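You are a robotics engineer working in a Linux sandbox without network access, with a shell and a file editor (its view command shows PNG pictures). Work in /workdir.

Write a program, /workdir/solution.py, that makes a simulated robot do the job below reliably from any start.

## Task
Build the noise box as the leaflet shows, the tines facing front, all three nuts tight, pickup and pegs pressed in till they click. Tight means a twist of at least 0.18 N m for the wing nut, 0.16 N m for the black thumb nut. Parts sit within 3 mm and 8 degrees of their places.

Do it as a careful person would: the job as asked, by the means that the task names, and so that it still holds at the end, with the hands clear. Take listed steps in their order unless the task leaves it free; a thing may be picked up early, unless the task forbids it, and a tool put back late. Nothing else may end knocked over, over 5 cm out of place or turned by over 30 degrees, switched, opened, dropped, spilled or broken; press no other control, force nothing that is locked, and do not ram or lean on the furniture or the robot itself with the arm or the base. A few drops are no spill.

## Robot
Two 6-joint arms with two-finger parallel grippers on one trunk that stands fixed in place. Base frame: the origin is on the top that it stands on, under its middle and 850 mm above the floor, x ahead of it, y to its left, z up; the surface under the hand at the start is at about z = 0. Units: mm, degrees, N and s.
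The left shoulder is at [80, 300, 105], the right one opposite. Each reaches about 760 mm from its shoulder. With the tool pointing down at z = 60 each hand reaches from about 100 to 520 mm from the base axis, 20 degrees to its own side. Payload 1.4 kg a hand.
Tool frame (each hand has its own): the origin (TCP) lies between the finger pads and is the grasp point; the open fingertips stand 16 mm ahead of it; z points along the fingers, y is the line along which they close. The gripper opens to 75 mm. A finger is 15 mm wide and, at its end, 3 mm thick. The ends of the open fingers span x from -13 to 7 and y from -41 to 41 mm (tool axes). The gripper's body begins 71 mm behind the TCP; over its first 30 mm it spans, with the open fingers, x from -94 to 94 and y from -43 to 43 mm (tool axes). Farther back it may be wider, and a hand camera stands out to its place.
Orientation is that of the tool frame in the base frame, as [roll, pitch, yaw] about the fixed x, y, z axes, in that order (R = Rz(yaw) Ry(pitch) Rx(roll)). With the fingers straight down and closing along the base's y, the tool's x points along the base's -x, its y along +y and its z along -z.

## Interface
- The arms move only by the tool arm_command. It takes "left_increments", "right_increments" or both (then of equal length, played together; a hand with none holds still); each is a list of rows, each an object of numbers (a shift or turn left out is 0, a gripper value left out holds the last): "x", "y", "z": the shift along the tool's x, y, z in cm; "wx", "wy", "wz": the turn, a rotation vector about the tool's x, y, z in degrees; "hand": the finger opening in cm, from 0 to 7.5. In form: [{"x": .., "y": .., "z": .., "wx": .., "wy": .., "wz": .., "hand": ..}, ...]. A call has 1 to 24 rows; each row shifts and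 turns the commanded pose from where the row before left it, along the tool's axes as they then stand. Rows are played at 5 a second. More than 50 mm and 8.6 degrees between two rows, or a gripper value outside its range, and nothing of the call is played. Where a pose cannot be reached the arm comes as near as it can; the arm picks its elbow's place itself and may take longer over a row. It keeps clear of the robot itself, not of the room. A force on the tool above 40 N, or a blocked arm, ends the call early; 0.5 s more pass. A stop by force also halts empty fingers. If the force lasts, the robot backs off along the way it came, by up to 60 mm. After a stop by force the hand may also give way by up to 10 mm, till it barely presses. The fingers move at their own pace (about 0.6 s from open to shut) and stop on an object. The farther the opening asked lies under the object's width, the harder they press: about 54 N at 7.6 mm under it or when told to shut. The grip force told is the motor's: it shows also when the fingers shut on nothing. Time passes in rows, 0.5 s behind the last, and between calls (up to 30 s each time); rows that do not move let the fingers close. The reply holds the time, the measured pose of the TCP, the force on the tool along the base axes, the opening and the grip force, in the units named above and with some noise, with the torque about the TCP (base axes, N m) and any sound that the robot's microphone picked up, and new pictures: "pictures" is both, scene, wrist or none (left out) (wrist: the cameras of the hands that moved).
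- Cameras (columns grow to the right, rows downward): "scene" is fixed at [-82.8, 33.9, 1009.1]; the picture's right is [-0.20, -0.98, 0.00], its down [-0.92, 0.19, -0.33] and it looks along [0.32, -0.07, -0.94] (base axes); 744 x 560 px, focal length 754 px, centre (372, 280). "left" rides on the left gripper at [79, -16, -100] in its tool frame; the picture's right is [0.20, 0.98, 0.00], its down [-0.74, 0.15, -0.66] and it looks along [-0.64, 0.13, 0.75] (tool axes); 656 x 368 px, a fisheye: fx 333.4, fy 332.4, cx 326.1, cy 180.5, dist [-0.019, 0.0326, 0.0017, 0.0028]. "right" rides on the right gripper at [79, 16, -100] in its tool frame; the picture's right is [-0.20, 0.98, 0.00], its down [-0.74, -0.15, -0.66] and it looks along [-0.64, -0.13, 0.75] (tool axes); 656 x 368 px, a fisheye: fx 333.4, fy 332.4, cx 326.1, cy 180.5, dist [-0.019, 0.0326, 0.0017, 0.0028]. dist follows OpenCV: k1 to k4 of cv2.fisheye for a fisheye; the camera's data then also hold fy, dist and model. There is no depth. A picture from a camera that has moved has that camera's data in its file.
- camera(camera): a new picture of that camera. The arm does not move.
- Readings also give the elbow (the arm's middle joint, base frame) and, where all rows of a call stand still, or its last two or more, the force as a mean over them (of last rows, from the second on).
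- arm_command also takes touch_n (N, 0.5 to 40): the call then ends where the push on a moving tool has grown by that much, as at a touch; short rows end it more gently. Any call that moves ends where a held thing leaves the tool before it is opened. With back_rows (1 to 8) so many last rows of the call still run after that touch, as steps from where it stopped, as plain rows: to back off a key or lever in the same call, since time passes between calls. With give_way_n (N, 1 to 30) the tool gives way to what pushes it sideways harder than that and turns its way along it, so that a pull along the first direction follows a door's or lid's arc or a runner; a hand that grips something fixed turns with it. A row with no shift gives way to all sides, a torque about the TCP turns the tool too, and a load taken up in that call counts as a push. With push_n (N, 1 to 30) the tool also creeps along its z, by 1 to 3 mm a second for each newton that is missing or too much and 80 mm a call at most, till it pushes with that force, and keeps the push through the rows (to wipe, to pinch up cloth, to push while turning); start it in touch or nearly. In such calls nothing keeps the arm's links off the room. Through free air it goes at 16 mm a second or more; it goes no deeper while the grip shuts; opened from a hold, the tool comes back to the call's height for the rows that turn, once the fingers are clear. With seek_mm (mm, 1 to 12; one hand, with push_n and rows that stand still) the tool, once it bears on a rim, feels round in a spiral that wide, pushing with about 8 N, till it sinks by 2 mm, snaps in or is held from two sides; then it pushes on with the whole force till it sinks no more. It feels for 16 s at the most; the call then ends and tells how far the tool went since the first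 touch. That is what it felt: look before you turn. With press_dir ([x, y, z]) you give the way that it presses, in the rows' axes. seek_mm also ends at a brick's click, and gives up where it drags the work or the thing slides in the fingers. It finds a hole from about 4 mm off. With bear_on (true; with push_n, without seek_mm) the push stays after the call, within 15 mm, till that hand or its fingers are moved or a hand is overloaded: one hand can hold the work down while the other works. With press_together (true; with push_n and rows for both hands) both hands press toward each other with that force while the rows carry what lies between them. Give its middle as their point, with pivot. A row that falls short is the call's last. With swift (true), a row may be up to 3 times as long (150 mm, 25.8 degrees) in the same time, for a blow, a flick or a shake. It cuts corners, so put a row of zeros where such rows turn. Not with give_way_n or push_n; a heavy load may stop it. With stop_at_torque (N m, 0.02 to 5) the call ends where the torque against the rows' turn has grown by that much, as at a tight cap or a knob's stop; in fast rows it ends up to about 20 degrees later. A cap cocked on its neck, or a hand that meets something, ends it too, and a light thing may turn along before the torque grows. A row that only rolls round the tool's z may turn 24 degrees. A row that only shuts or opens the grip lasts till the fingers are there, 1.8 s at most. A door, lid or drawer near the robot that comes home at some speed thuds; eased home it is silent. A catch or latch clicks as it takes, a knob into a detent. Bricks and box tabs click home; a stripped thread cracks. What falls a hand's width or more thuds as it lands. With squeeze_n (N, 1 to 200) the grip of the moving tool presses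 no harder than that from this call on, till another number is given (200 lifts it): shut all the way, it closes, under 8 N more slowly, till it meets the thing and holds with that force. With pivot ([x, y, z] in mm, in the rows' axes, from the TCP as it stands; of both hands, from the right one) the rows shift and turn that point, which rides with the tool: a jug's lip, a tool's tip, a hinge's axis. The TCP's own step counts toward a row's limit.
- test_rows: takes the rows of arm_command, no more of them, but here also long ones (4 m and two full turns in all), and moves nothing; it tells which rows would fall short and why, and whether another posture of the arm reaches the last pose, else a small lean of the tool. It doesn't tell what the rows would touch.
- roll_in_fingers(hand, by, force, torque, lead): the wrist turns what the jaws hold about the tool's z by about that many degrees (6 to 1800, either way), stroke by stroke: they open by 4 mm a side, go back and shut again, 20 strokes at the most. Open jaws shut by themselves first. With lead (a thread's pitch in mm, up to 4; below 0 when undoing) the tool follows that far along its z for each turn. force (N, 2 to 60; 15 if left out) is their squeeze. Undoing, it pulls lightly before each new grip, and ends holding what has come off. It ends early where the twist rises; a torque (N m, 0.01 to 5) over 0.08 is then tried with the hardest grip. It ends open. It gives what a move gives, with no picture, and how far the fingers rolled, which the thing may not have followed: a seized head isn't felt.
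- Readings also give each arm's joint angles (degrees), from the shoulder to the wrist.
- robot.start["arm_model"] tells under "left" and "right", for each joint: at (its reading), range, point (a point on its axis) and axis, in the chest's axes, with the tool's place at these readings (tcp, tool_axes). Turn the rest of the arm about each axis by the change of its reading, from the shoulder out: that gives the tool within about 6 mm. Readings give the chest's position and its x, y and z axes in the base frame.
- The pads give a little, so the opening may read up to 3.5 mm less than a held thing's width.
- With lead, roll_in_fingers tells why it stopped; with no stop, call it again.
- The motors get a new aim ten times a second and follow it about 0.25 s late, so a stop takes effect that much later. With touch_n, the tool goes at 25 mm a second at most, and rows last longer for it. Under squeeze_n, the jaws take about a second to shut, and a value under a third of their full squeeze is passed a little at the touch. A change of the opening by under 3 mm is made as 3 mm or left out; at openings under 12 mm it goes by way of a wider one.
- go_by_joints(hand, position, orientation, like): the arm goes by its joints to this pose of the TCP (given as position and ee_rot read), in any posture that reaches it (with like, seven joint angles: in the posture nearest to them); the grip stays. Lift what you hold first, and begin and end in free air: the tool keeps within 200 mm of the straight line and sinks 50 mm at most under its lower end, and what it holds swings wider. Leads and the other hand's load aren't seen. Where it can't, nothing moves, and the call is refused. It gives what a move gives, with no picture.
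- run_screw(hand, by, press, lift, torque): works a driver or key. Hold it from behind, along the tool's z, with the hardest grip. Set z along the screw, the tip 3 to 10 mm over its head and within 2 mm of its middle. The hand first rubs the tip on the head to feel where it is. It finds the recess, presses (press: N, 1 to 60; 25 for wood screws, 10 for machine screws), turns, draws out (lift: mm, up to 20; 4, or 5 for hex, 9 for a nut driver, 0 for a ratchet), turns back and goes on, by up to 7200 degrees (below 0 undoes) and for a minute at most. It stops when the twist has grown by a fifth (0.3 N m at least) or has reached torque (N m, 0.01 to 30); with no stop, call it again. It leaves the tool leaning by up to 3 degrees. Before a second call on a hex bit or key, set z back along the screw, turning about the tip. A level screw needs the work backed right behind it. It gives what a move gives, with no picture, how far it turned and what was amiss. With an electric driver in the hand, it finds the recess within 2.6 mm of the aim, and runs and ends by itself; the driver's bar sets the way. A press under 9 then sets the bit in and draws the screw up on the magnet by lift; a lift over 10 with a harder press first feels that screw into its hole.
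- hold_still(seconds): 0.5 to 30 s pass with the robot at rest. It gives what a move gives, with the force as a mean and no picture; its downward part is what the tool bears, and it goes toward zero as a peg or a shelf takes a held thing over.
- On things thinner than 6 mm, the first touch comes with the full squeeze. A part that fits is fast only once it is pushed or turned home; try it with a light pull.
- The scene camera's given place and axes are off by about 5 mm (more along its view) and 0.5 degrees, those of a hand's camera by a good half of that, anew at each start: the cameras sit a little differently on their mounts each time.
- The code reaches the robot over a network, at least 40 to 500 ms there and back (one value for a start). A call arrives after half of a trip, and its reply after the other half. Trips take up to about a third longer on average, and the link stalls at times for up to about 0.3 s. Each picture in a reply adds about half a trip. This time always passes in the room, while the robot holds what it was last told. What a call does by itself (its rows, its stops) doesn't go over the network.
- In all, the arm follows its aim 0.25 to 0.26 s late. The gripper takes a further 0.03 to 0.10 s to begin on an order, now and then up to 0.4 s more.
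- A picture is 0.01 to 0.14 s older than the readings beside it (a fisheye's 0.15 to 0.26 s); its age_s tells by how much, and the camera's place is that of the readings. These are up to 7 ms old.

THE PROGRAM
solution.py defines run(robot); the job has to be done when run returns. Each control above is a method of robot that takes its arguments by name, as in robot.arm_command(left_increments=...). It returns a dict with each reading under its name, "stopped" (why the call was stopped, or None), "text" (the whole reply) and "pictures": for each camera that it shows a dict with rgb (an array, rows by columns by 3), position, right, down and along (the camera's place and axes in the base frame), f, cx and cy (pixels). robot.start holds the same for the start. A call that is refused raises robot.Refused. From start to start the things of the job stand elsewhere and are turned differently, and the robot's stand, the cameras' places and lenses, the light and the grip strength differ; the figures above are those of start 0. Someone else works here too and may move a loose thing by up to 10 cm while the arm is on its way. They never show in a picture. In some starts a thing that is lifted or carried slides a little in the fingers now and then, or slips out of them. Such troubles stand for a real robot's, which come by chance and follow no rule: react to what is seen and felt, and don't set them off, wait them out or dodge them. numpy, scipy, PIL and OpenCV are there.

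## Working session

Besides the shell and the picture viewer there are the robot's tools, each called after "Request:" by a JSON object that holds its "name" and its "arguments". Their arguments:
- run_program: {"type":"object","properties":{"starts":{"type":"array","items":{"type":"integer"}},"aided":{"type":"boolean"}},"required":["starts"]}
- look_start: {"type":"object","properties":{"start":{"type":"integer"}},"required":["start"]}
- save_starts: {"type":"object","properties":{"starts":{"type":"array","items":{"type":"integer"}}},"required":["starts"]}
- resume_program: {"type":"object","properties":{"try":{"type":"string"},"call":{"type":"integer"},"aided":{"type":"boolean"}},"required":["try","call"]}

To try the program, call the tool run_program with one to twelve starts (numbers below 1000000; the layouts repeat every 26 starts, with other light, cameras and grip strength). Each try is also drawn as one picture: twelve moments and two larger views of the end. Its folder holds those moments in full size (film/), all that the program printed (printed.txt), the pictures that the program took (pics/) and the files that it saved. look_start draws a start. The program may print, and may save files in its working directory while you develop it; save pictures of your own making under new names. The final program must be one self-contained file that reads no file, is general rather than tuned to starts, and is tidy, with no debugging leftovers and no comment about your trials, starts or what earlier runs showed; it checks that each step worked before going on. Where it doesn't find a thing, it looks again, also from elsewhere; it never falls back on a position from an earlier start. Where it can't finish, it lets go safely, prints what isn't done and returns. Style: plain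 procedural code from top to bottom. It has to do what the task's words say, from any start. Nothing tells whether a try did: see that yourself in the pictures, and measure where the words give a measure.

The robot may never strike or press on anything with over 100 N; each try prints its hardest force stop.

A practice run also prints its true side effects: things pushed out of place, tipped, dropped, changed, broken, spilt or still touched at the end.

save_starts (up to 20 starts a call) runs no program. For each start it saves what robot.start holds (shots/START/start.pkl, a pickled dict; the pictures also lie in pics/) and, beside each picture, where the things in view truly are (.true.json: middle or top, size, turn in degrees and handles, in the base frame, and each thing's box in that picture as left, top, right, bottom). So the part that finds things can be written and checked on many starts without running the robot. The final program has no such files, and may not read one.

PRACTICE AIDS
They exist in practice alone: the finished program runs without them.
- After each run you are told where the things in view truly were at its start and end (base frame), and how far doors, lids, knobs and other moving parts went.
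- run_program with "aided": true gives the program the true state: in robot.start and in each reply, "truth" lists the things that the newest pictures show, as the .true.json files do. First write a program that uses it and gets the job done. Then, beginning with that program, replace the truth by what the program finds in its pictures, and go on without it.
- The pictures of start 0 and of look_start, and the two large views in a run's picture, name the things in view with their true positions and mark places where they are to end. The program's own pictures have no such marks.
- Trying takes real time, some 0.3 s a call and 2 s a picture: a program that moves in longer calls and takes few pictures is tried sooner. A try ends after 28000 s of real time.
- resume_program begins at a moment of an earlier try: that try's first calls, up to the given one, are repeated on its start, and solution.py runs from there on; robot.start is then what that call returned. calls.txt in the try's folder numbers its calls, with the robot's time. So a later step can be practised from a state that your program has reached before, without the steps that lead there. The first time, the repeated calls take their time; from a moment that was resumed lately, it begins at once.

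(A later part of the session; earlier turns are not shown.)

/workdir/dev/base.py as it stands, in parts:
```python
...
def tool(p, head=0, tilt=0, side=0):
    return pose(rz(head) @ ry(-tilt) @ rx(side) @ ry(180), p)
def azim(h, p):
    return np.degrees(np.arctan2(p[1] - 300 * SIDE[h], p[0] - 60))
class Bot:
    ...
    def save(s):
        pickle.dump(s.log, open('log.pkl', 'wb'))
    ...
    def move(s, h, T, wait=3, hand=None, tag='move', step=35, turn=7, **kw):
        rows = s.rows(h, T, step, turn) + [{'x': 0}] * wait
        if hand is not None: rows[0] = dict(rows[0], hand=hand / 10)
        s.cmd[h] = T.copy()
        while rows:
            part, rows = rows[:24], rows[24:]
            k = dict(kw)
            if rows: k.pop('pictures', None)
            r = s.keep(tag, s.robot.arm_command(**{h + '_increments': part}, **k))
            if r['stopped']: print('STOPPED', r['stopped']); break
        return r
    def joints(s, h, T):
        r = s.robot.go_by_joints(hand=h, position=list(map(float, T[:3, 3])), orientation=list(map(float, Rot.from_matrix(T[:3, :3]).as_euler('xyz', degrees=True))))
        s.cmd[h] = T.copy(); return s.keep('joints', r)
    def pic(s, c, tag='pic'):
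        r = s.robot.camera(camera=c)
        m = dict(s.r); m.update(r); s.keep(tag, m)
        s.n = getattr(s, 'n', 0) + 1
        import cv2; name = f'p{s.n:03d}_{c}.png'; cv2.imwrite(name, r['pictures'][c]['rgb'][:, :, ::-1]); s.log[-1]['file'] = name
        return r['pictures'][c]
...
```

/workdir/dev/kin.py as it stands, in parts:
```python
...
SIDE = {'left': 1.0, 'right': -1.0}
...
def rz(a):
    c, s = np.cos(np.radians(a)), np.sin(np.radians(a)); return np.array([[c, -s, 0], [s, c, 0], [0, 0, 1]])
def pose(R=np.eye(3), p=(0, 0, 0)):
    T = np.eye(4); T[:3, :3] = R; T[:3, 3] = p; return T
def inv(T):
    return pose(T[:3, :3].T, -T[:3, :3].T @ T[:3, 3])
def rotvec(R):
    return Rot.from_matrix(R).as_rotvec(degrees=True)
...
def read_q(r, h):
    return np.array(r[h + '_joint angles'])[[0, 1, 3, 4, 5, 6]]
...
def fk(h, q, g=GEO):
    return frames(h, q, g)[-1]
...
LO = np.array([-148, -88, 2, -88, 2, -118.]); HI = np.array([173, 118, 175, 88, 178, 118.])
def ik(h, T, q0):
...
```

```bash
cd /workdir; d=$(ls -d runs/* | tail -1); tail -n +43 $d/printed.txt; ls $d
```

```text
left (361, 123, 5) [367.39 112.17  59.19] [31.32 30.54 80.73 68.73 90.    0.86] True
    10.2 [ 0.18 -1.24  1.07  0.27 -0.4   0.54]
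left (361, 123, 5) [373.41 120.93  59.19] [24.85 27.52 85.3  67.18 90.   44.39] True
    14.3 [ 0.25  1.68 -0.6   0.82 -0.4  -0.69]
left (390, -24, 5) [386.74 -29.35  60.28] [45.2  47.34 51.74 70.92 90.13  0.72] True
    18.9 [-0.   -1.34  0.86 -0.72 -0.63  0.88]
left (208, -22, 30) [163.29  29.55 162.45] [69.1   0.07 95.28 69.67 90.98  3.66] True
    24.9 [-0.    1.53 -0.98  1.23 -1.18 -0.56]
left (208, -22, 30) [140.61 -11.25 162.45] [ 75.55   8.68  85.64  75.95 101.48  49.26] True
    28.7 [-0.35 -1.18  1.56 -1.35 -1.08 -0.76]
left (208, -22, 30) [195.05  45.   162.45] [ 62.04   0.55  94.64  72.18  81.84 -32.37] True
    33.2 [ 0.16  1.05 -0.74 -0.88  0.86  0.57]
left (208, 40, 30) [198.81  35.92 111.4 ] [62.02 15.42 90.13 74.45 90.    1.67] True
    36.9 [ 0.48 -1.12  1.47 -1.15 -0.9  -0.77]
left (260, 40, 30) [264.12  31.77 102.33] [46.65 19.68 86.59 73.73 90.   54.22] True
    41.5 [ 0.25 -1.18  1.21 -0.43 -0.8  -0.72]
left (208, 40, 30) [138.03  64.86 111.51] [ 82.54 -20.92 127.11  50.58 116.95  46.55] True
    45.6 [-0.44  0.42 -0.71  1.22 -1.45  0.25]
left (210, 210, 40) [159.51 219.54 169.42] [ 38.15 -29.51 115.05  84.54  91.24   7.08] True
    51.3 [ 1.35  0.21 -0.75 -1.04  0.06  0.72]
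left (210, 210, 40) [143.72 181.44 159.08] [ 60.52 -30.14 117.69  85.2  108.69  68.36] True
    55.0 [-0.12 -0.36 -0.89 -1.1  -1.19 -0.96]
left (210, 210, 40) [170.36 270.31 159.08] [  8.13 -37.74 120.71  87.59  72.28 -61.36] True
    60.0 [ 0.17 -0.26  0.69 -1.09  1.12  0.76]
right (323, -348, 5) [ 331.21 -341.98   68.26] [ -9.01  11.43 104.99  63.57  90.     1.33] True
    68.9 [ 0.31 -1.13 -0.39  0.53 -0.2   0.07]
right (447, -238, 10) [ 447.27 -230.46   73.63] [10.1  33.13 72.75 69.12 90.09  1.  ] True
    72.5 [-0.4  -1.03  0.95 -0.82 -0.59  0.2 ]
right (387, -169, 10) [ 390.75 -159.53   73.26] [22.88 29.98 78.38 71.64 90.    1.05] True
    75.6 [ 0.12  1.62 -0.38 -1.14 -0.6   0.05]
right (376, -71, 5) [377.47 -62.4   59.94] [36.75 34.1  74.33 66.57 90.07  0.82] True
    78.8 [-0.05 -1.5   1.27  1.13 -0.87  0.18]
right (314, -214, 5) [ 322.46 -204.69   59.19] [ 19.79  12.91 105.31  61.79  90.     1.08] True
    82.4 [ 0.31  1.49 -0.71  0.71 -0.5   0.32]
right (205, -225, 10) [ 203.67 -215.89   82.33] [ 29.72 -12.83 125.69  67.14  90.     2.37] True
    85.8 [-0.22  0.43 -0.69 -1.04 -0.7  -0.47]
right (152, -227, 10) [ 148.94 -218.32   82.33] [ 41.46 -23.77 133.01  70.76  90.     3.03] True
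    88.7 [-0.76  0.17 -0.71 -0.86 -0.9  -1.13]
right (167, -288, 10) [ 169.01 -279.02   82.33] [  9.62 -26.21 134.36  71.84  90.     3.22] True
    90.7 [26.48  1.61 -1.66 -1.34 -0.7  -0.92]
right (208, -22, 30) [152.22 -80.6  177.9 ] [ 67.21 -10.34 101.13  74.27  91.36   5.06] True
    96.8 [24.49 -0.06  0.87  0.83 -1.36 -1.96]
right (208, -22, 30) [127.61 -31.03 177.9 ] [ 75.98  -0.19  91.61  79.63 102.09  53.06] True
    99.1 [ 21.32  -4.81   5.39  -4.53  -4.99 -22.16]
right (208, -22, 30) [ 188.99 -100.63  177.9 ] [ 57.03  -9.72 100.45  76.89  81.47 -34.02] True
    103.7 [ 20.77   4.42  -3.45   2.41  -2.67 -20.58]
right (208, -100, 50) [ 139.85 -123.76  169.08] [ 68.24 -23.36 112.46  74.25 101.24  33.09] True
    108.0 [ 11.76   1.66  -1.16  -3.05 -10.34 -29.19]
calls.txt
film
film.png
log.pkl
p001_left.png
p002_left.png
p003_left.png
p004_left.png
p005_left.png
p006_left.png
p007_left.png
p008_left.png
p009_left.png
p010_left.png
p011_left.png
p012_left.png
p013_left.png
p014_right.png
p015_right.png
p016_right.png
p017_right.png
p018_right.png
p019_right.png
p020_right.png
p021_right.png
p022_right.png
p023_right.png
p024_right.png
p025_right.png
pics
printed.txt
solution.py
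```

```bash
cd /workdir; cat > dev/sheet.py <<'EOF'
import sys, cv2, numpy as np
def sheet(files, cols=3, out='/workdir/v/a.png', scale=1, crop=None, rot=False):
    ims = []
    for f in files:
        im = cv2.imread(f) if isinstance(f, str) else f
        if crop: im = im[crop[1]:crop[3], crop[0]:crop[2]]
        if rot: im = im[::-1, ::-1]
        im = cv2.resize(im, None, fx=scale, fy=scale, interpolation=cv2.INTER_CUBIC if scale >= 1 else cv2.INTER_AREA)
        if isinstance(f, str): cv2.putText(im, f.split('/')[-1][:-4], (3, 14), 0, .5, (0, 255, 255), 1)
        ims.append(im)
    H = max(i.shape[0] for i in ims); W = max(i.shape[1] for i in ims)
    ims = [np.pad(i, ((0, H - i.shape[0]), (0, W - i.shape[1]), (0, 0))) for i in ims]
    while len(ims) % cols: ims.append(ims[0] * 0)
    cv2.imwrite(out, np.vstack([np.hstack(ims[i:i + cols]) for i in range(0, len(ims), cols)]))
if __name__ == '__main__':
    sheet(sys.argv[3:], int(sys.argv[1]), scale=float(sys.argv[2]))
EOF
python3 -c "
import pickle
L=pickle.load(open('runs/006_start0/log.pkl','rb'))
for d in L:
    if d['tag']=='move' and 88<d['time_s']<97: print(d['text'])
" | grep -v "^left\|chest"; python3 dev/sheet.py 3 1 runs/006_start0/p00*.png runs/006_start0/p01[0-2]*.png
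```

```text
time_s: 88.7
right_position: [153.8, -214.0, 83.8]
right_ee_rot: [179.1, 1.3, -141.2]
right_wrist_force: [0.9, 0.4, 0.0]
right_mean force: [1.14, 0.25, 0.71]
right_wrist_torque: [0.02, -0.04, 0.0]
right_opening: 75.1
right_finger_force: 0.1
right_joint angles: [40.7, -23.6, 0.0, 132.3, 69.9, 89.1, 1.9]
right_elbow: [-5.0, -356.0, 346.9]
right joints allow a turn about the tool's z of: [60.0, 0.0]
time_s: 90.7
right_position: [157.6, -224.1, 84.6]
right_ee_rot: [179.2, 1.3, -146.2]
right_wrist_force: [0.2, 1.0, 0.5]
right_wrist_torque: [0.03, -0.02, 0.08]
right_opening: 75.1
right_finger_force: 0.0
right_joint angles: [36.1, -24.6, 0.0, 132.7, 70.5, 89.3, 2.3]
right_elbow: [-13.0, -353.0, 345.0]
right hand out of reach, approached as far as the arm can: row 2 (row 2: the arm would meet the robot's body; short by 13.0 mm and 6.0 degrees)
right joints allow a turn about the tool's z of: [50.0, 0.0]
time_s: 94.0
right_position: [144.8, -145.9, 155.3]
right_ee_rot: [179.4, 10.4, -115.0]
right_wrist_force: [-0.2, -0.4, -0.6]
right_mean force: [-0.29, -1.44, -1.25]
right_wrist_torque: [0.02, -0.01, -0.01]
right_opening: 75.1
right_finger_force: 0.1
right_joint angles: [60.9, -20.4, 0.0, 113.4, 76.7, 88.7, -4.0]
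right_elbow: [25.0, -363.2, 353.0]
right joints allow a turn about the tool's z of: [130.0, -120.0]
time_s: 96.8
right_position: [51.0, -68.4, 174.1]
right_ee_rot: [179.3, 13.4, -91.6]
right_wrist_force: [0.3, -1.7, -1.6]
right_mean force: [0.48, -1.2, -1.44]
right_wrist_torque: [-0.04, 0.01, 0.02]
right_opening: 75.1
right_finger_force: 0.1
right_joint angles: [91.7, -10.4, 0.0, 102.0, 75.1, 90.0, 3.1]
right_elbow: [61.1, -327.9, 365.0]
right joints allow a turn about the tool's z of: [120.0, -10.0]
```

View /workdir/v/a.png

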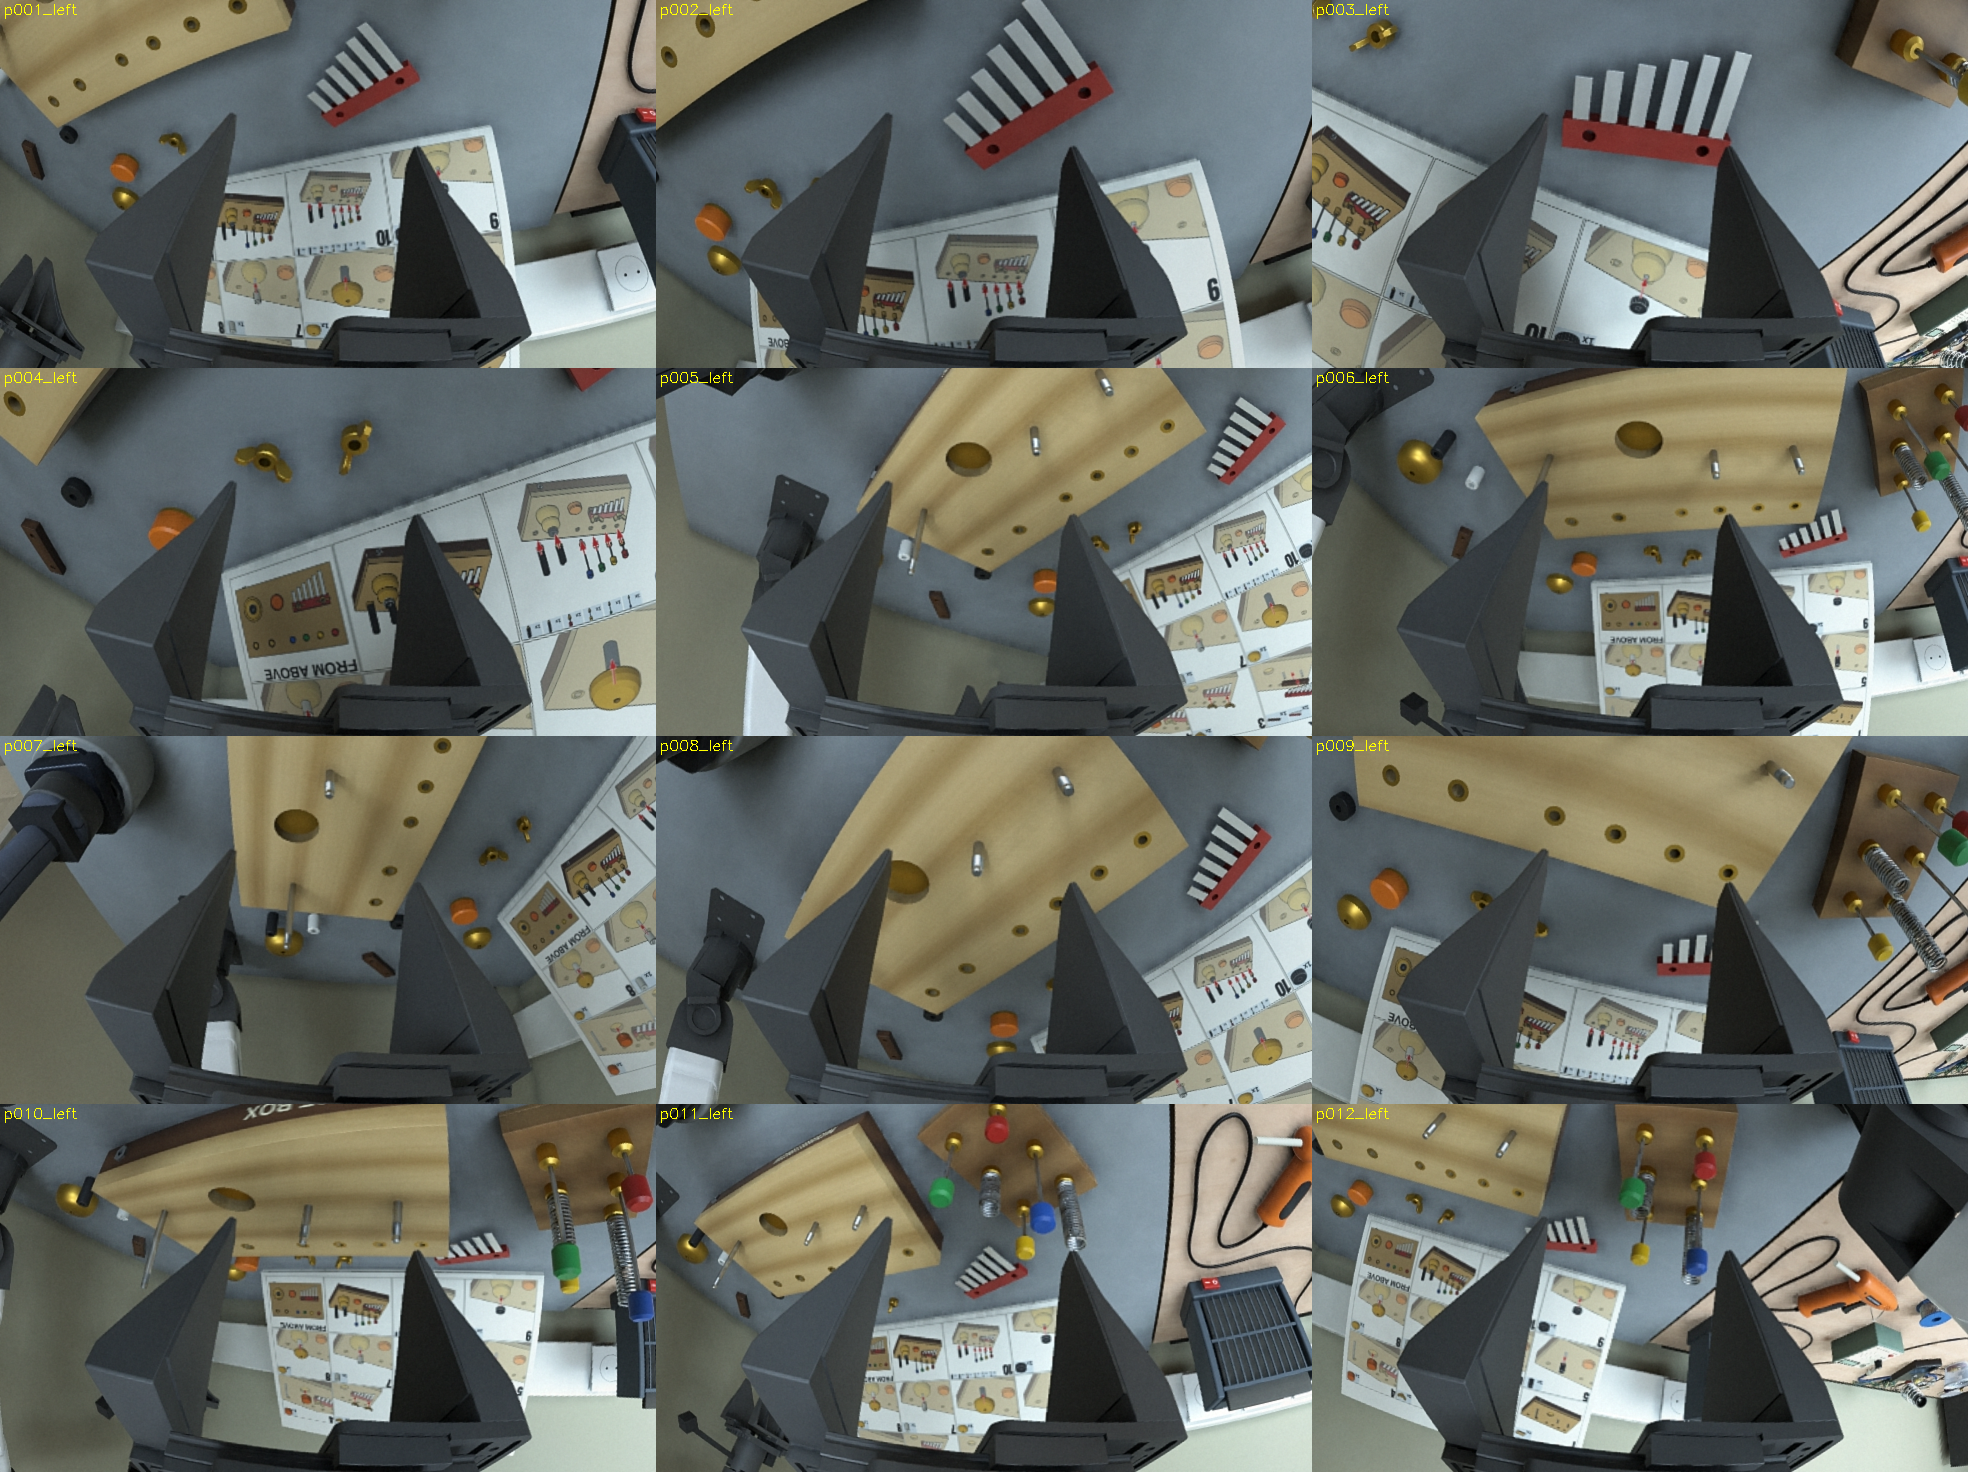

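```bash
cd /workdir; python3 dev/sheet.py 3 1 runs/006_start0/p01[3-9]*.png runs/006_start0/p02[0235]*.png runs/006_start0/p024*
```

```text
(no output)
```

View /workdir/v/a.png

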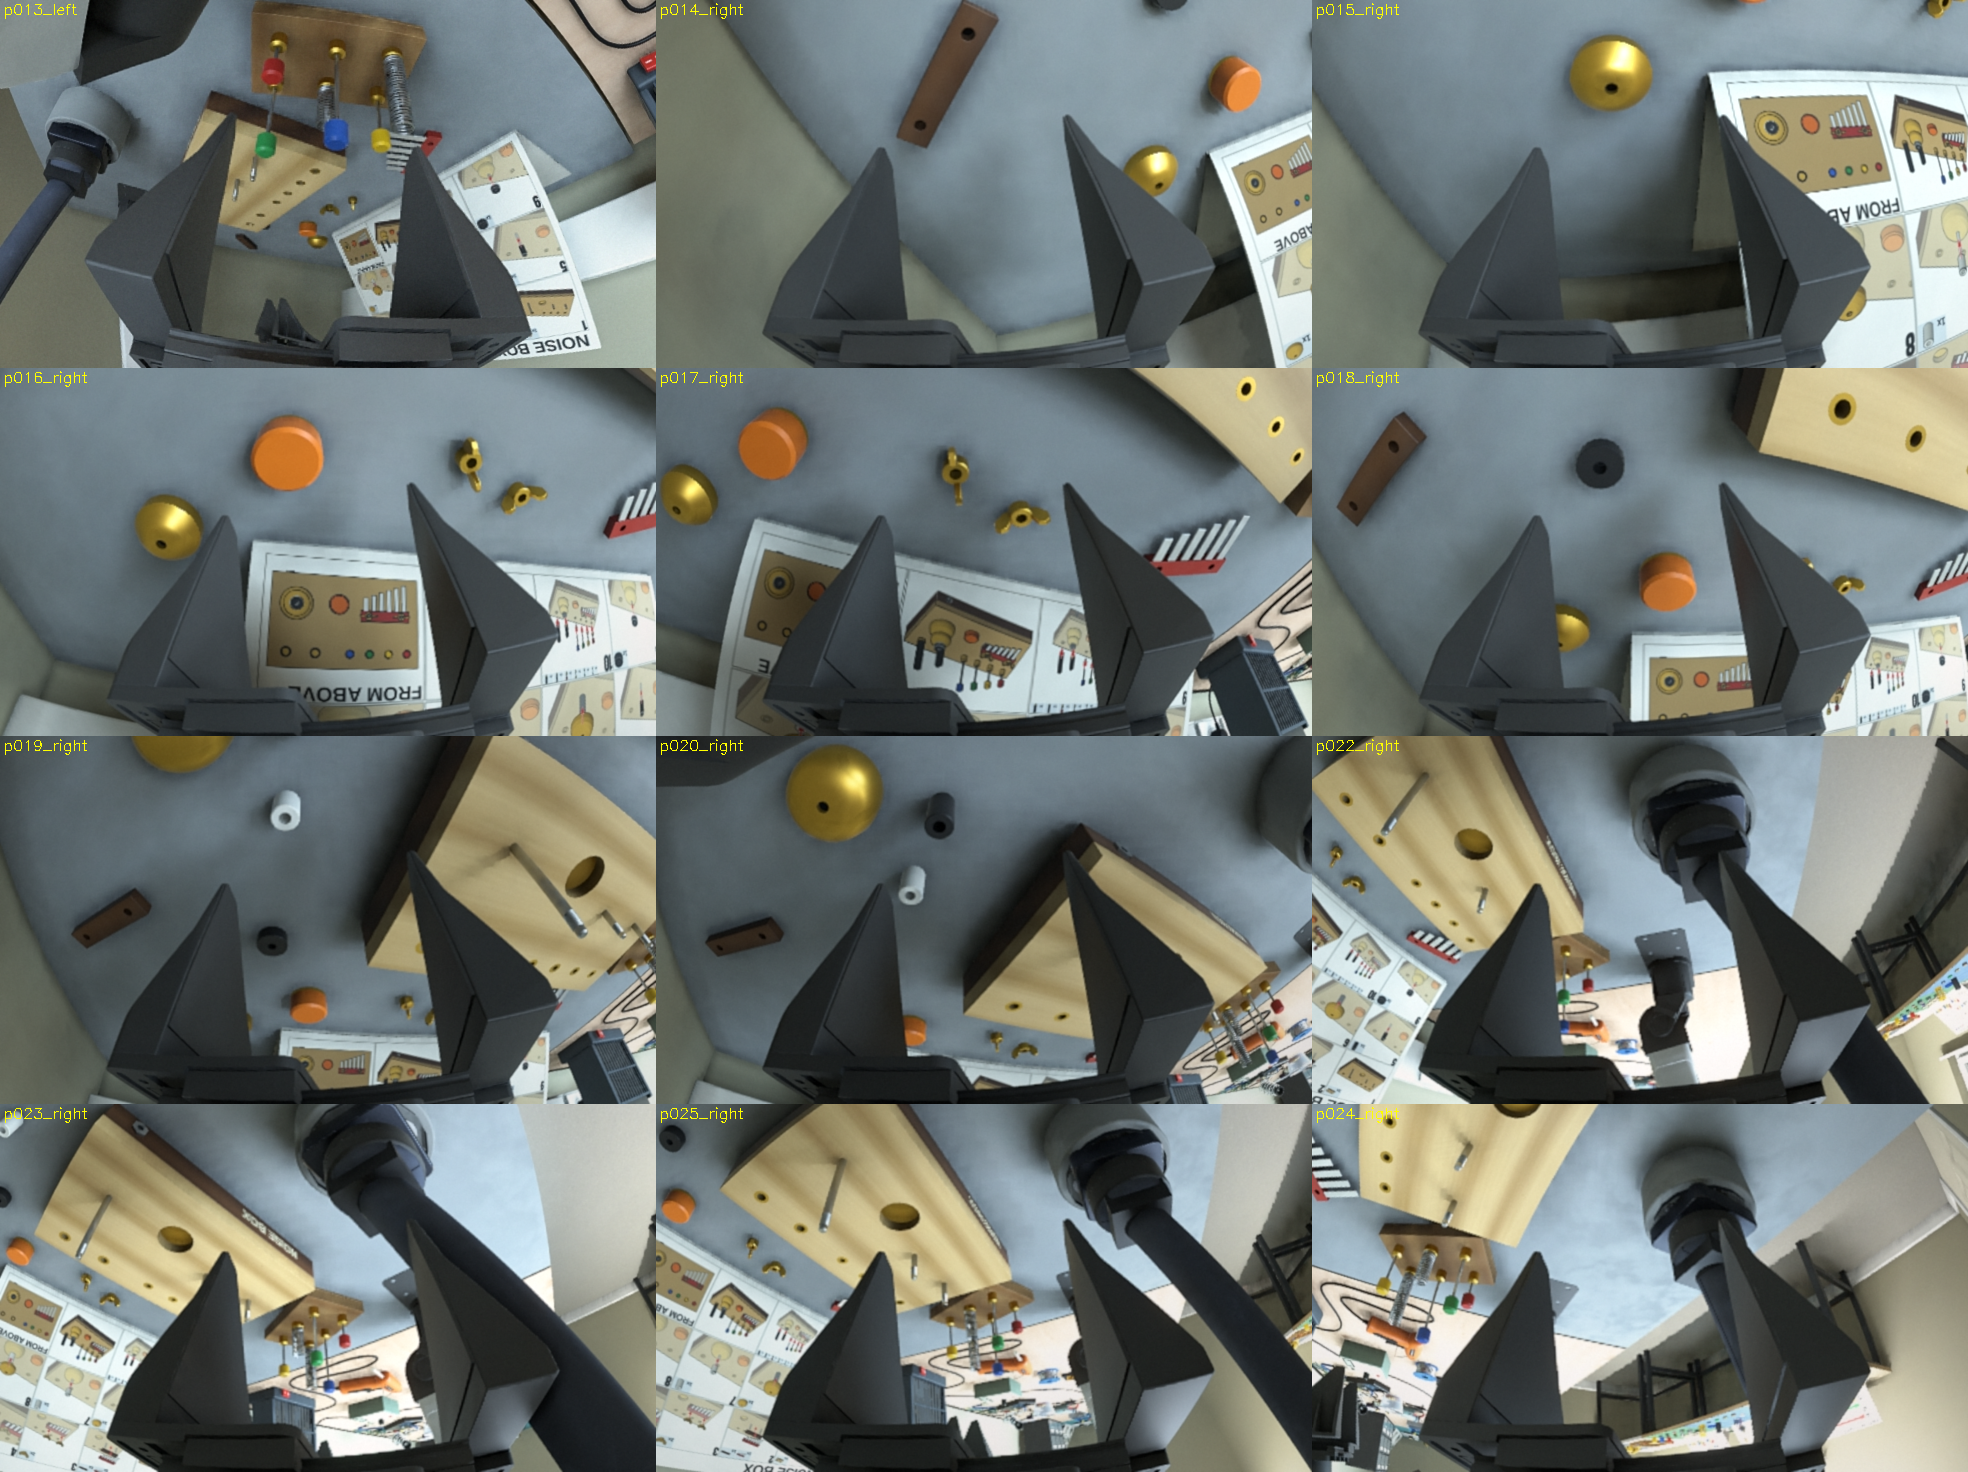

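```bash
cd /workdir/dev; cat > cam.py <<'EOF'
import numpy as np, cv2
from kin import *
def cam_pose(p):
    U, _, V = np.linalg.svd(np.array([p['right'], p['down'], p['along']], float).T)
    return pose(U @ V, p['position'])
def pix(p, X):
    X = np.asarray(X, float)
    if 'dist' not in p:
        z = np.maximum(X[..., 2], 1e-3)
        return np.stack([p['cx'] + p['f'] * X[..., 0] / z, p['cy'] + p['f'] * X[..., 1] / z], -1)
    r = np.hypot(X[..., 0], X[..., 1]) + 1e-9
    t = np.arctan2(r, X[..., 2]); k = p['dist']; t2 = np.minimum(t * t, 2.5)
    d = t * (1 + t2 * (k[0] + t2 * (k[1] + t2 * (k[2] + t2 * k[3])))) / r
    return np.stack([p['cx'] + p['f'] * d * X[..., 0], p['cy'] + p['fy'] * d * X[..., 1]], -1)
def ray(p, uv):
    uv = np.asarray(uv, float)
    x = (uv[..., 0] - p['cx']) / p['f']; y = (uv[..., 1] - p['cy']) / p.get('fy', p['f'])
    if 'dist' not in p:
        d = np.stack([x, y, np.ones_like(x)], -1); return d / np.linalg.norm(d, axis=-1, keepdims=True)
    d = np.hypot(x, y) + 1e-9; t = d.copy(); k = p['dist']
    for _ in range(8):
        t2 = t * t; t = d / (1 + t2 * (k[0] + t2 * (k[1] + t2 * (k[2] + t2 * k[3]))))
    return np.stack([np.sin(t) * x / d, np.sin(t) * y / d, np.cos(t)], -1)
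def app(T, X):
    return np.asarray(X, float) @ T[:3, :3].T + T[:3, 3]
def rectify(p, rgb, CtoO, u0, u1, v0, v1, z, s):
    U, V = np.meshgrid(np.arange(u0, u1, 1 / s), np.arange(v1, v0, -1 / s))
    uv = pix(p, app(CtoO, np.stack([U, V, U * 0 + z], -1))).astype(np.float32)
    return cv2.remap(rgb, uv[..., 0], uv[..., 1], cv2.INTER_CUBIC)
EOF
python3 -c "
from cam import *; import pickle, json
from sheet import sheet
ims=[]
for s in (0,3,5,6):
    d=pickle.load(open(f'../shots/{s}/start.pkl','rb')); p=d['pictures']['scene']
    t=json.load(open(f'../shots/{s}/pics/000_scene.true.json'))['things'][0]
    B=pose(rz(t['yaw']),t['centre'][:2]+[0])
    im=rectify(p,p['rgb'][:,:,::-1],inv(cam_pose(p))@B,-150,150,-100,100,35,3).copy()
    for u in range(-140,150,20): cv2.line(im,((u+150)*3,0),((u+150)*3,600),(0,0,255) if u else (255,0,0),1)
    for v in range(-80,100,20): cv2.line(im,(0,(100-v)*3),(900,(100-v)*3),(0,0,255) if v else (255,0,0),1)
    ims.append(im)
sheet(ims,2)
"
```

```text
(no output)
```

View /workdir/v/a.png

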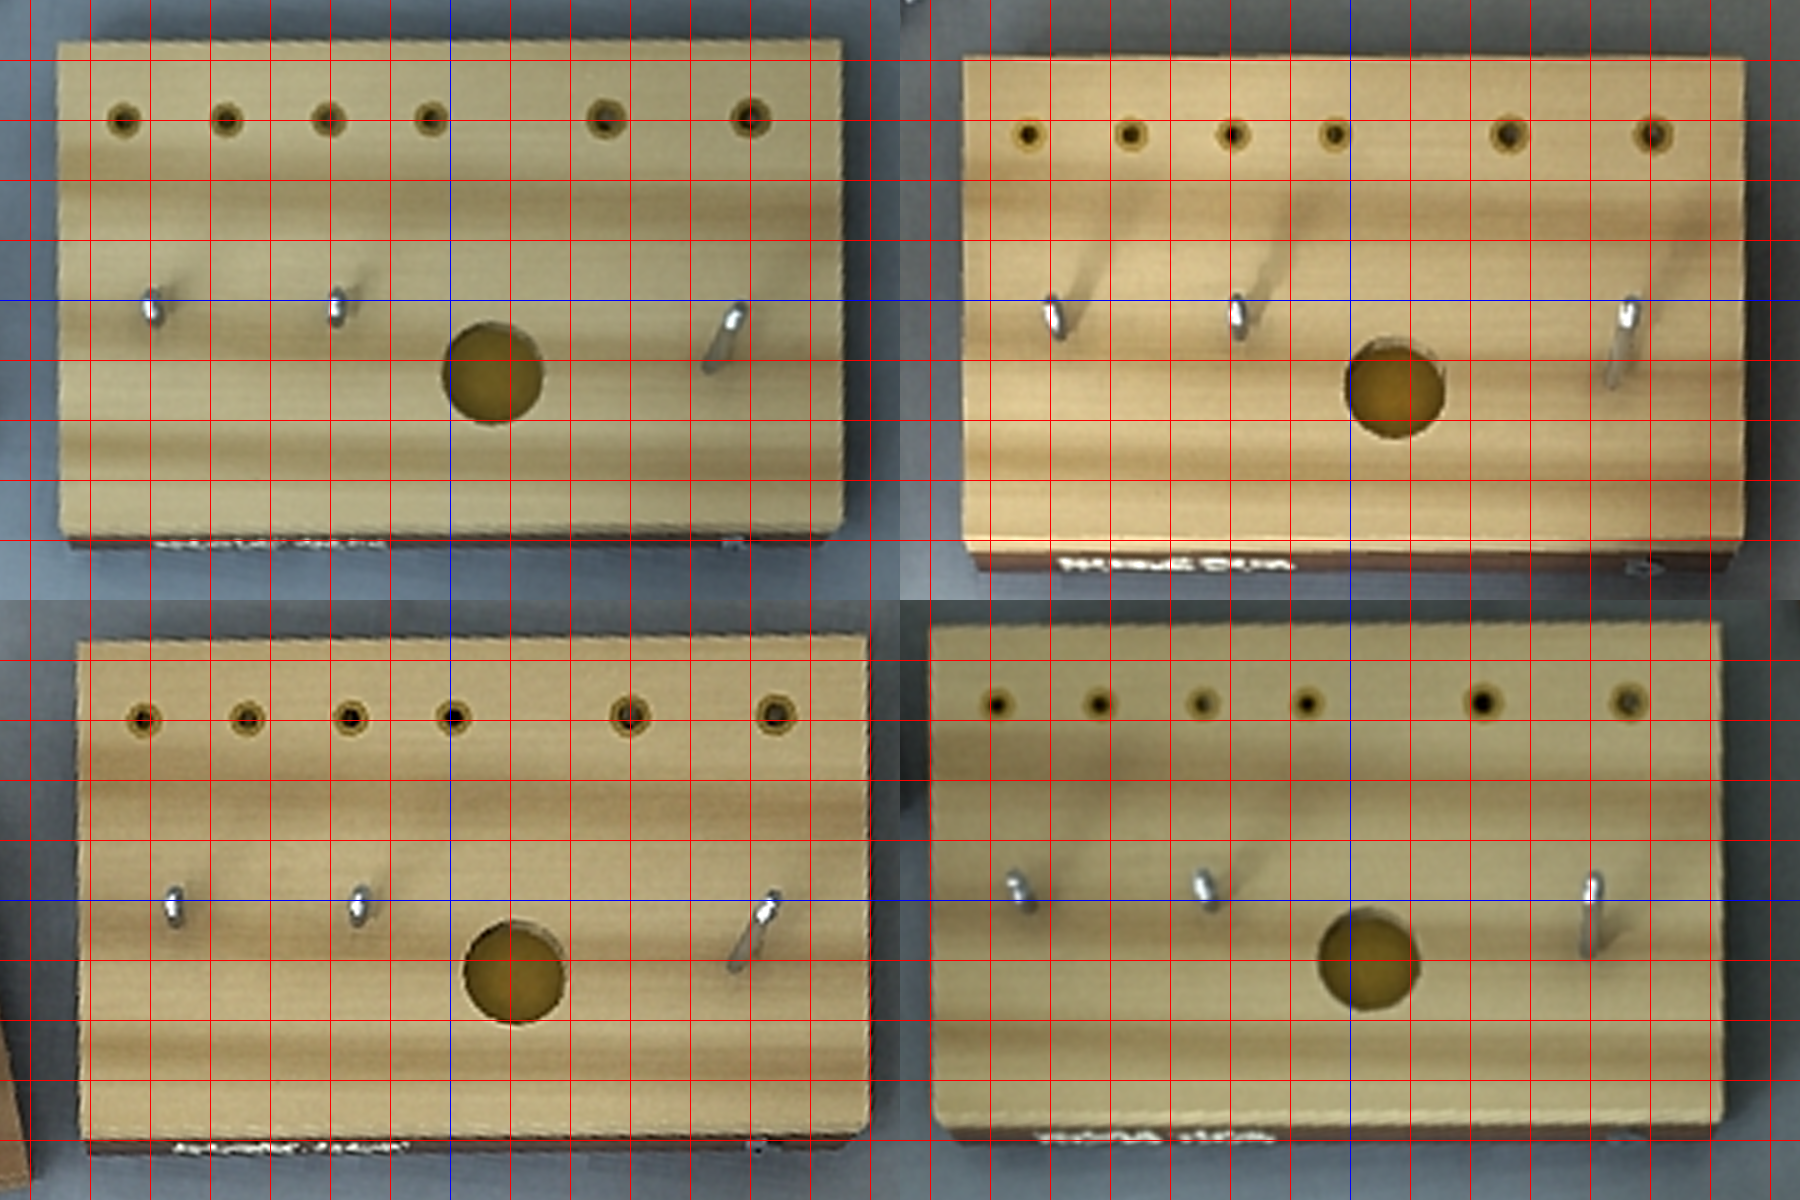

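```bash
cd /workdir/dev; python3 -c "
from cam import *; import pickle, json
from sheet import sheet
np.set_printoptions(precision=2,suppress=True,linewidth=200)
ims=[]
for h in SIDE:
  A=[];X=[]
  for s in range(26):
    d=pickle.load(open(f'../shots/{s}/start.pkl','rb')); p=d['pictures'][h]
    q=np.array(d['arm_model'][h]['at'])[[0,1,3,4,5,6]]
    M=inv(fk(h,q))@cam_pose(p); X.append(M)
    A.append(p['rgb'][:,:,::-1].astype(np.float32))
  R0=Rot.from_matrix([M[:3,:3] for M in X]).mean().as_matrix()
  E=np.array([np.r_[M[:3,3],rotvec(R0.T@M[:3,:3])] for M in X]); print(h,E.mean(0),E.std(0)); print(np.round(R0,5).tolist(), p['f'],p['fy'],p['cx'],p['cy'],p['dist'])
  ims+= [np.median(A,0).astype(np.uint8), np.clip(np.std(A,0)*4,0,255).astype(np.uint8)]
sheet(ims,2,scale=1.5)
"
```

```text
left [  78.76  -16.29 -101.19    0.     -0.      0.  ] [0.76 0.68 0.21 0.05 0.06 0.05]
[[0.20264, -0.73854, -0.64304], [0.97925, 0.15304, 0.13283], [0.00031, -0.65661, 0.75423]] 333.4 332.4 326.1 180.5 [-0.02  0.03  0.    0.  ]
right [ 78.77  16.24 -99.85   0.    -0.    -0.  ] [0.88 0.92 0.26 0.05 0.06 0.05]
[[-0.20318, -0.73845, -0.64297], [0.97914, -0.1531, -0.13358], [0.00021, -0.6567, 0.75415]] 333.4 332.4 326.1 180.5 [-0.02  0.03  0.    0.  ]
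```

View /workdir/v/a.png

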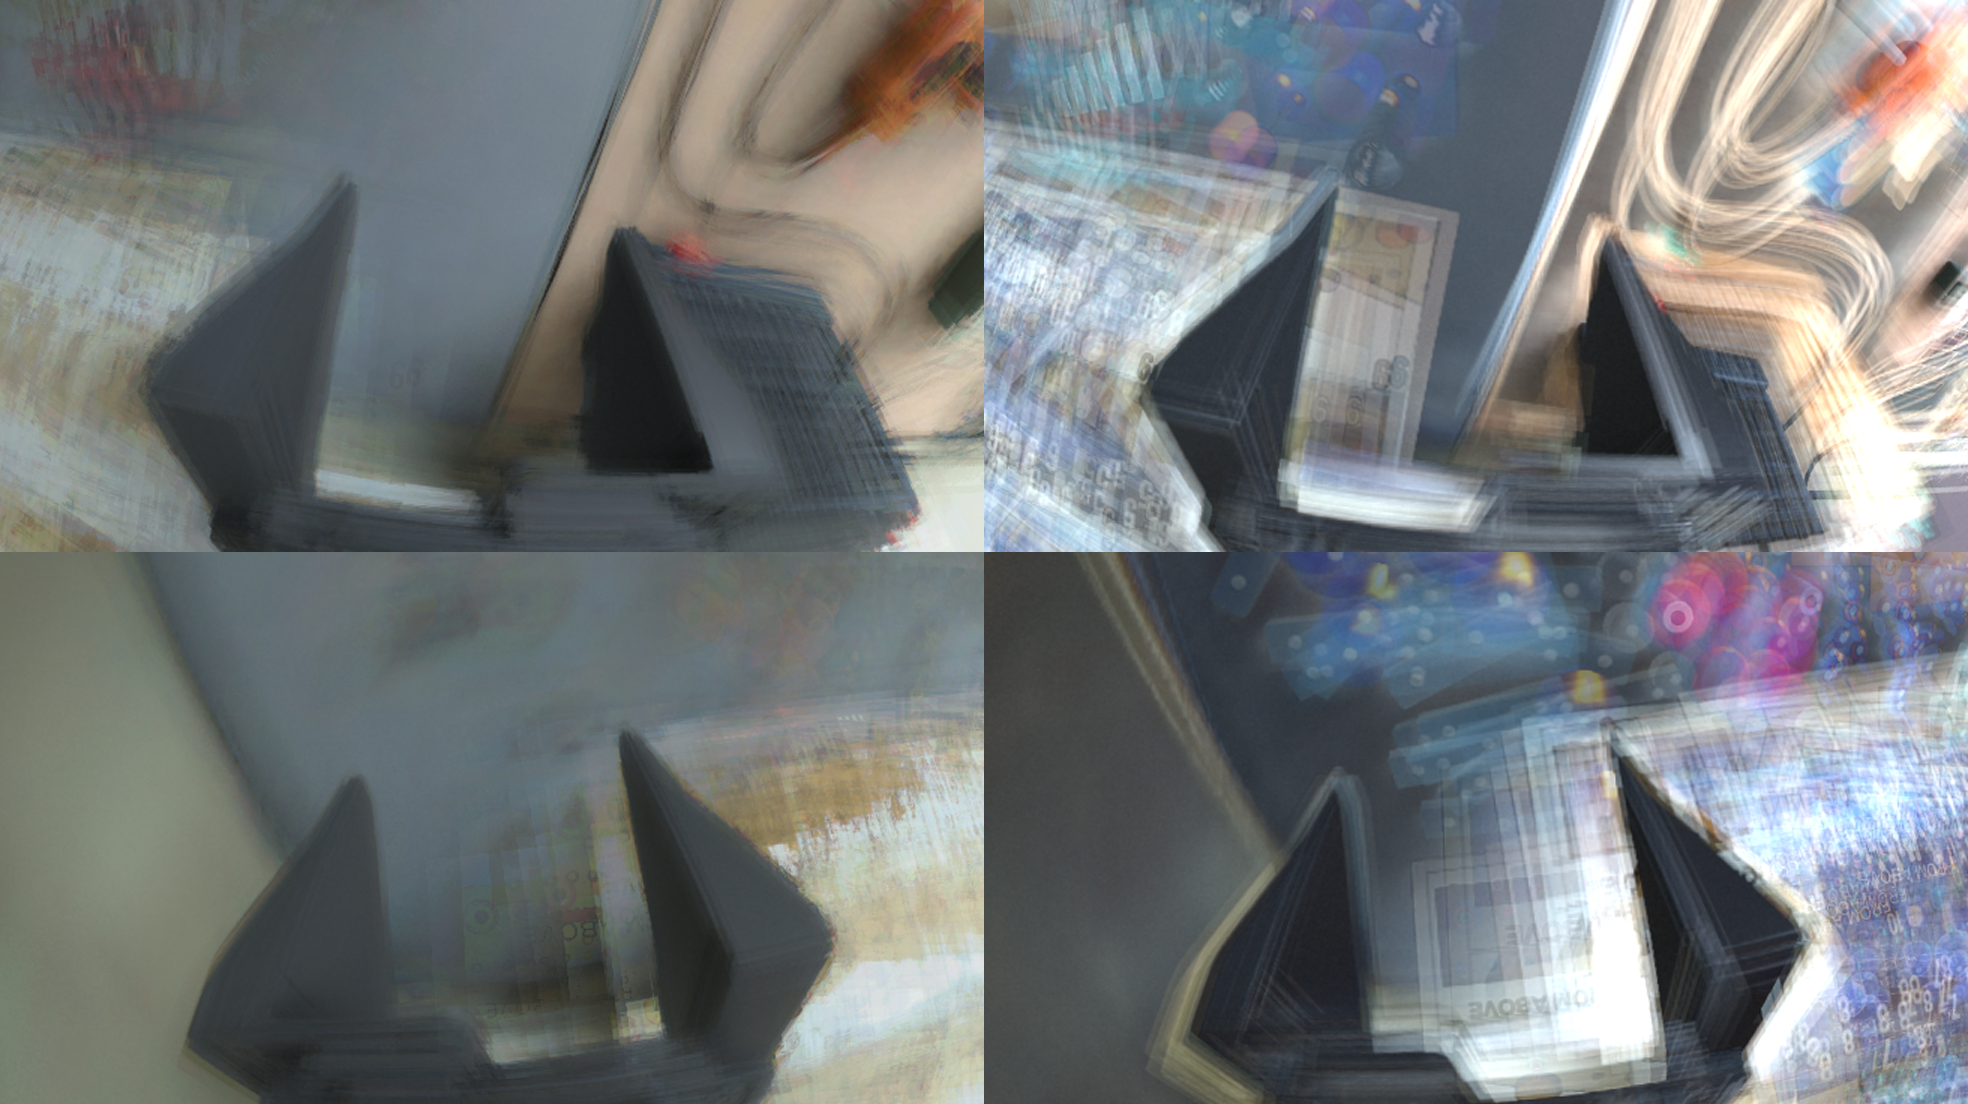

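```bash
cd /workdir; python3 - <<'EOF'
s=open('dev/base.py').read()
s=s.replace("if r['stopped']: print('STOPPED', r['stopped']); break","if r['stopped'] or 'out of reach' in r['text']:\n                print('STOPPED', r['stopped'], [l for l in r['text'].split('\\n') if 'reach' in l]); s.short = True; break")
s+='''
    def can(s, h, T):
        A = s.cmd[h]; D = inv(A) @ T
        q = ik(h, T, read_q(s.r, h))
        if q is None or (q < LO + 2).any() or (q > HI - 2).any(): return False
        r = s.robot.test_rows(**{h + '_increments': [dict(zip(('x', 'y', 'z', 'wx', 'wy', 'wz'), map(float, np.r_[D[:3, 3] / 10, rotvec(D[:3, :3])])))]})
        s.why = r['text']
        return 'fall short' not in r['text']
'''
open('dev/base.py','w').write(s)
EOF
cat > solution.py <<'EOF'
import sys; sys.path.insert(0, '/workdir/dev')
from base import *
def run(robot):
    b = Bot(robot); rng = np.random.default_rng(int(robot.start['truth'][0]['centre'][0]))
    t = robot.start['truth'][0]; B = pose(rz(t['yaw']), t['centre'][:2] + [0])
    W = lambda u, v, z: (B @ [u, v, z, 1])[:3]
    for h in SIDE:
        b.joints(h, tool((360, 290 * SIDE[h], 165), 0, 12))
    for h in SIDE:
        s = SIDE[h]
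        p = W(-90 * s, -10, 160); b.move(h, tool(p, azim(h, p), 10))
        p = W(-60 * s if s > 0 else 40, -10, 135); b.move(h, tool(p, azim(h, p), 5), wait=5)
        for o in (75, 55, 35, 15, 0, 30):
            b.move(h, b.cmd[h], hand=o, wait=5); b.pic(h, 'finger')
        n = 0
        while n < 22:
            p = W(rng.uniform(-130, 130), rng.uniform(-70, 90), rng.uniform(135, 180))
            T = tool(p, azim(h, p) + rng.uniform(-60, 60), rng.uniform(-5, 30), rng.uniform(-8, 8))
            C = T @ pose(p=(79, -16 * s, -100)); d = T[:3, :3] @ np.array([-0.4, 0.13 * s, 0.907]); hit = C[:3, 3] + d * (40 - C[2, 3]) / d[2]
            l = (inv(B) @ np.r_[hit, 1])[:2]
            if abs(l[0]) > 110 or abs(l[1]) > 60 or not b.can(h, T): continue
            n += 1; b.move(h, T, wait=6); b.pic(h, 'far')
            if n % 6 == 0:
                for j in range(6):
                    q = ik(h, T, read_q(b.r, h))
                    for sg in (1, -1):
                        dq = np.zeros(6); dq[j] = sg * (1.0 if j == 0 else 2.2)
                        if (q + dq < HI - 1).all():
                            b.move(h, fk(h, q + dq), wait=8, tag='small')
                            if n == 6: b.pic(h, f'small{j}')
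                    b.move(h, T, wait=8, tag='small')
        b.move(h, tool((300, 200 * s, 165), 0, 12)); b.move(h, tool((360, 290 * s, 165), 0, 12))
    b.save()
EOF
```

```text
(no output)
```

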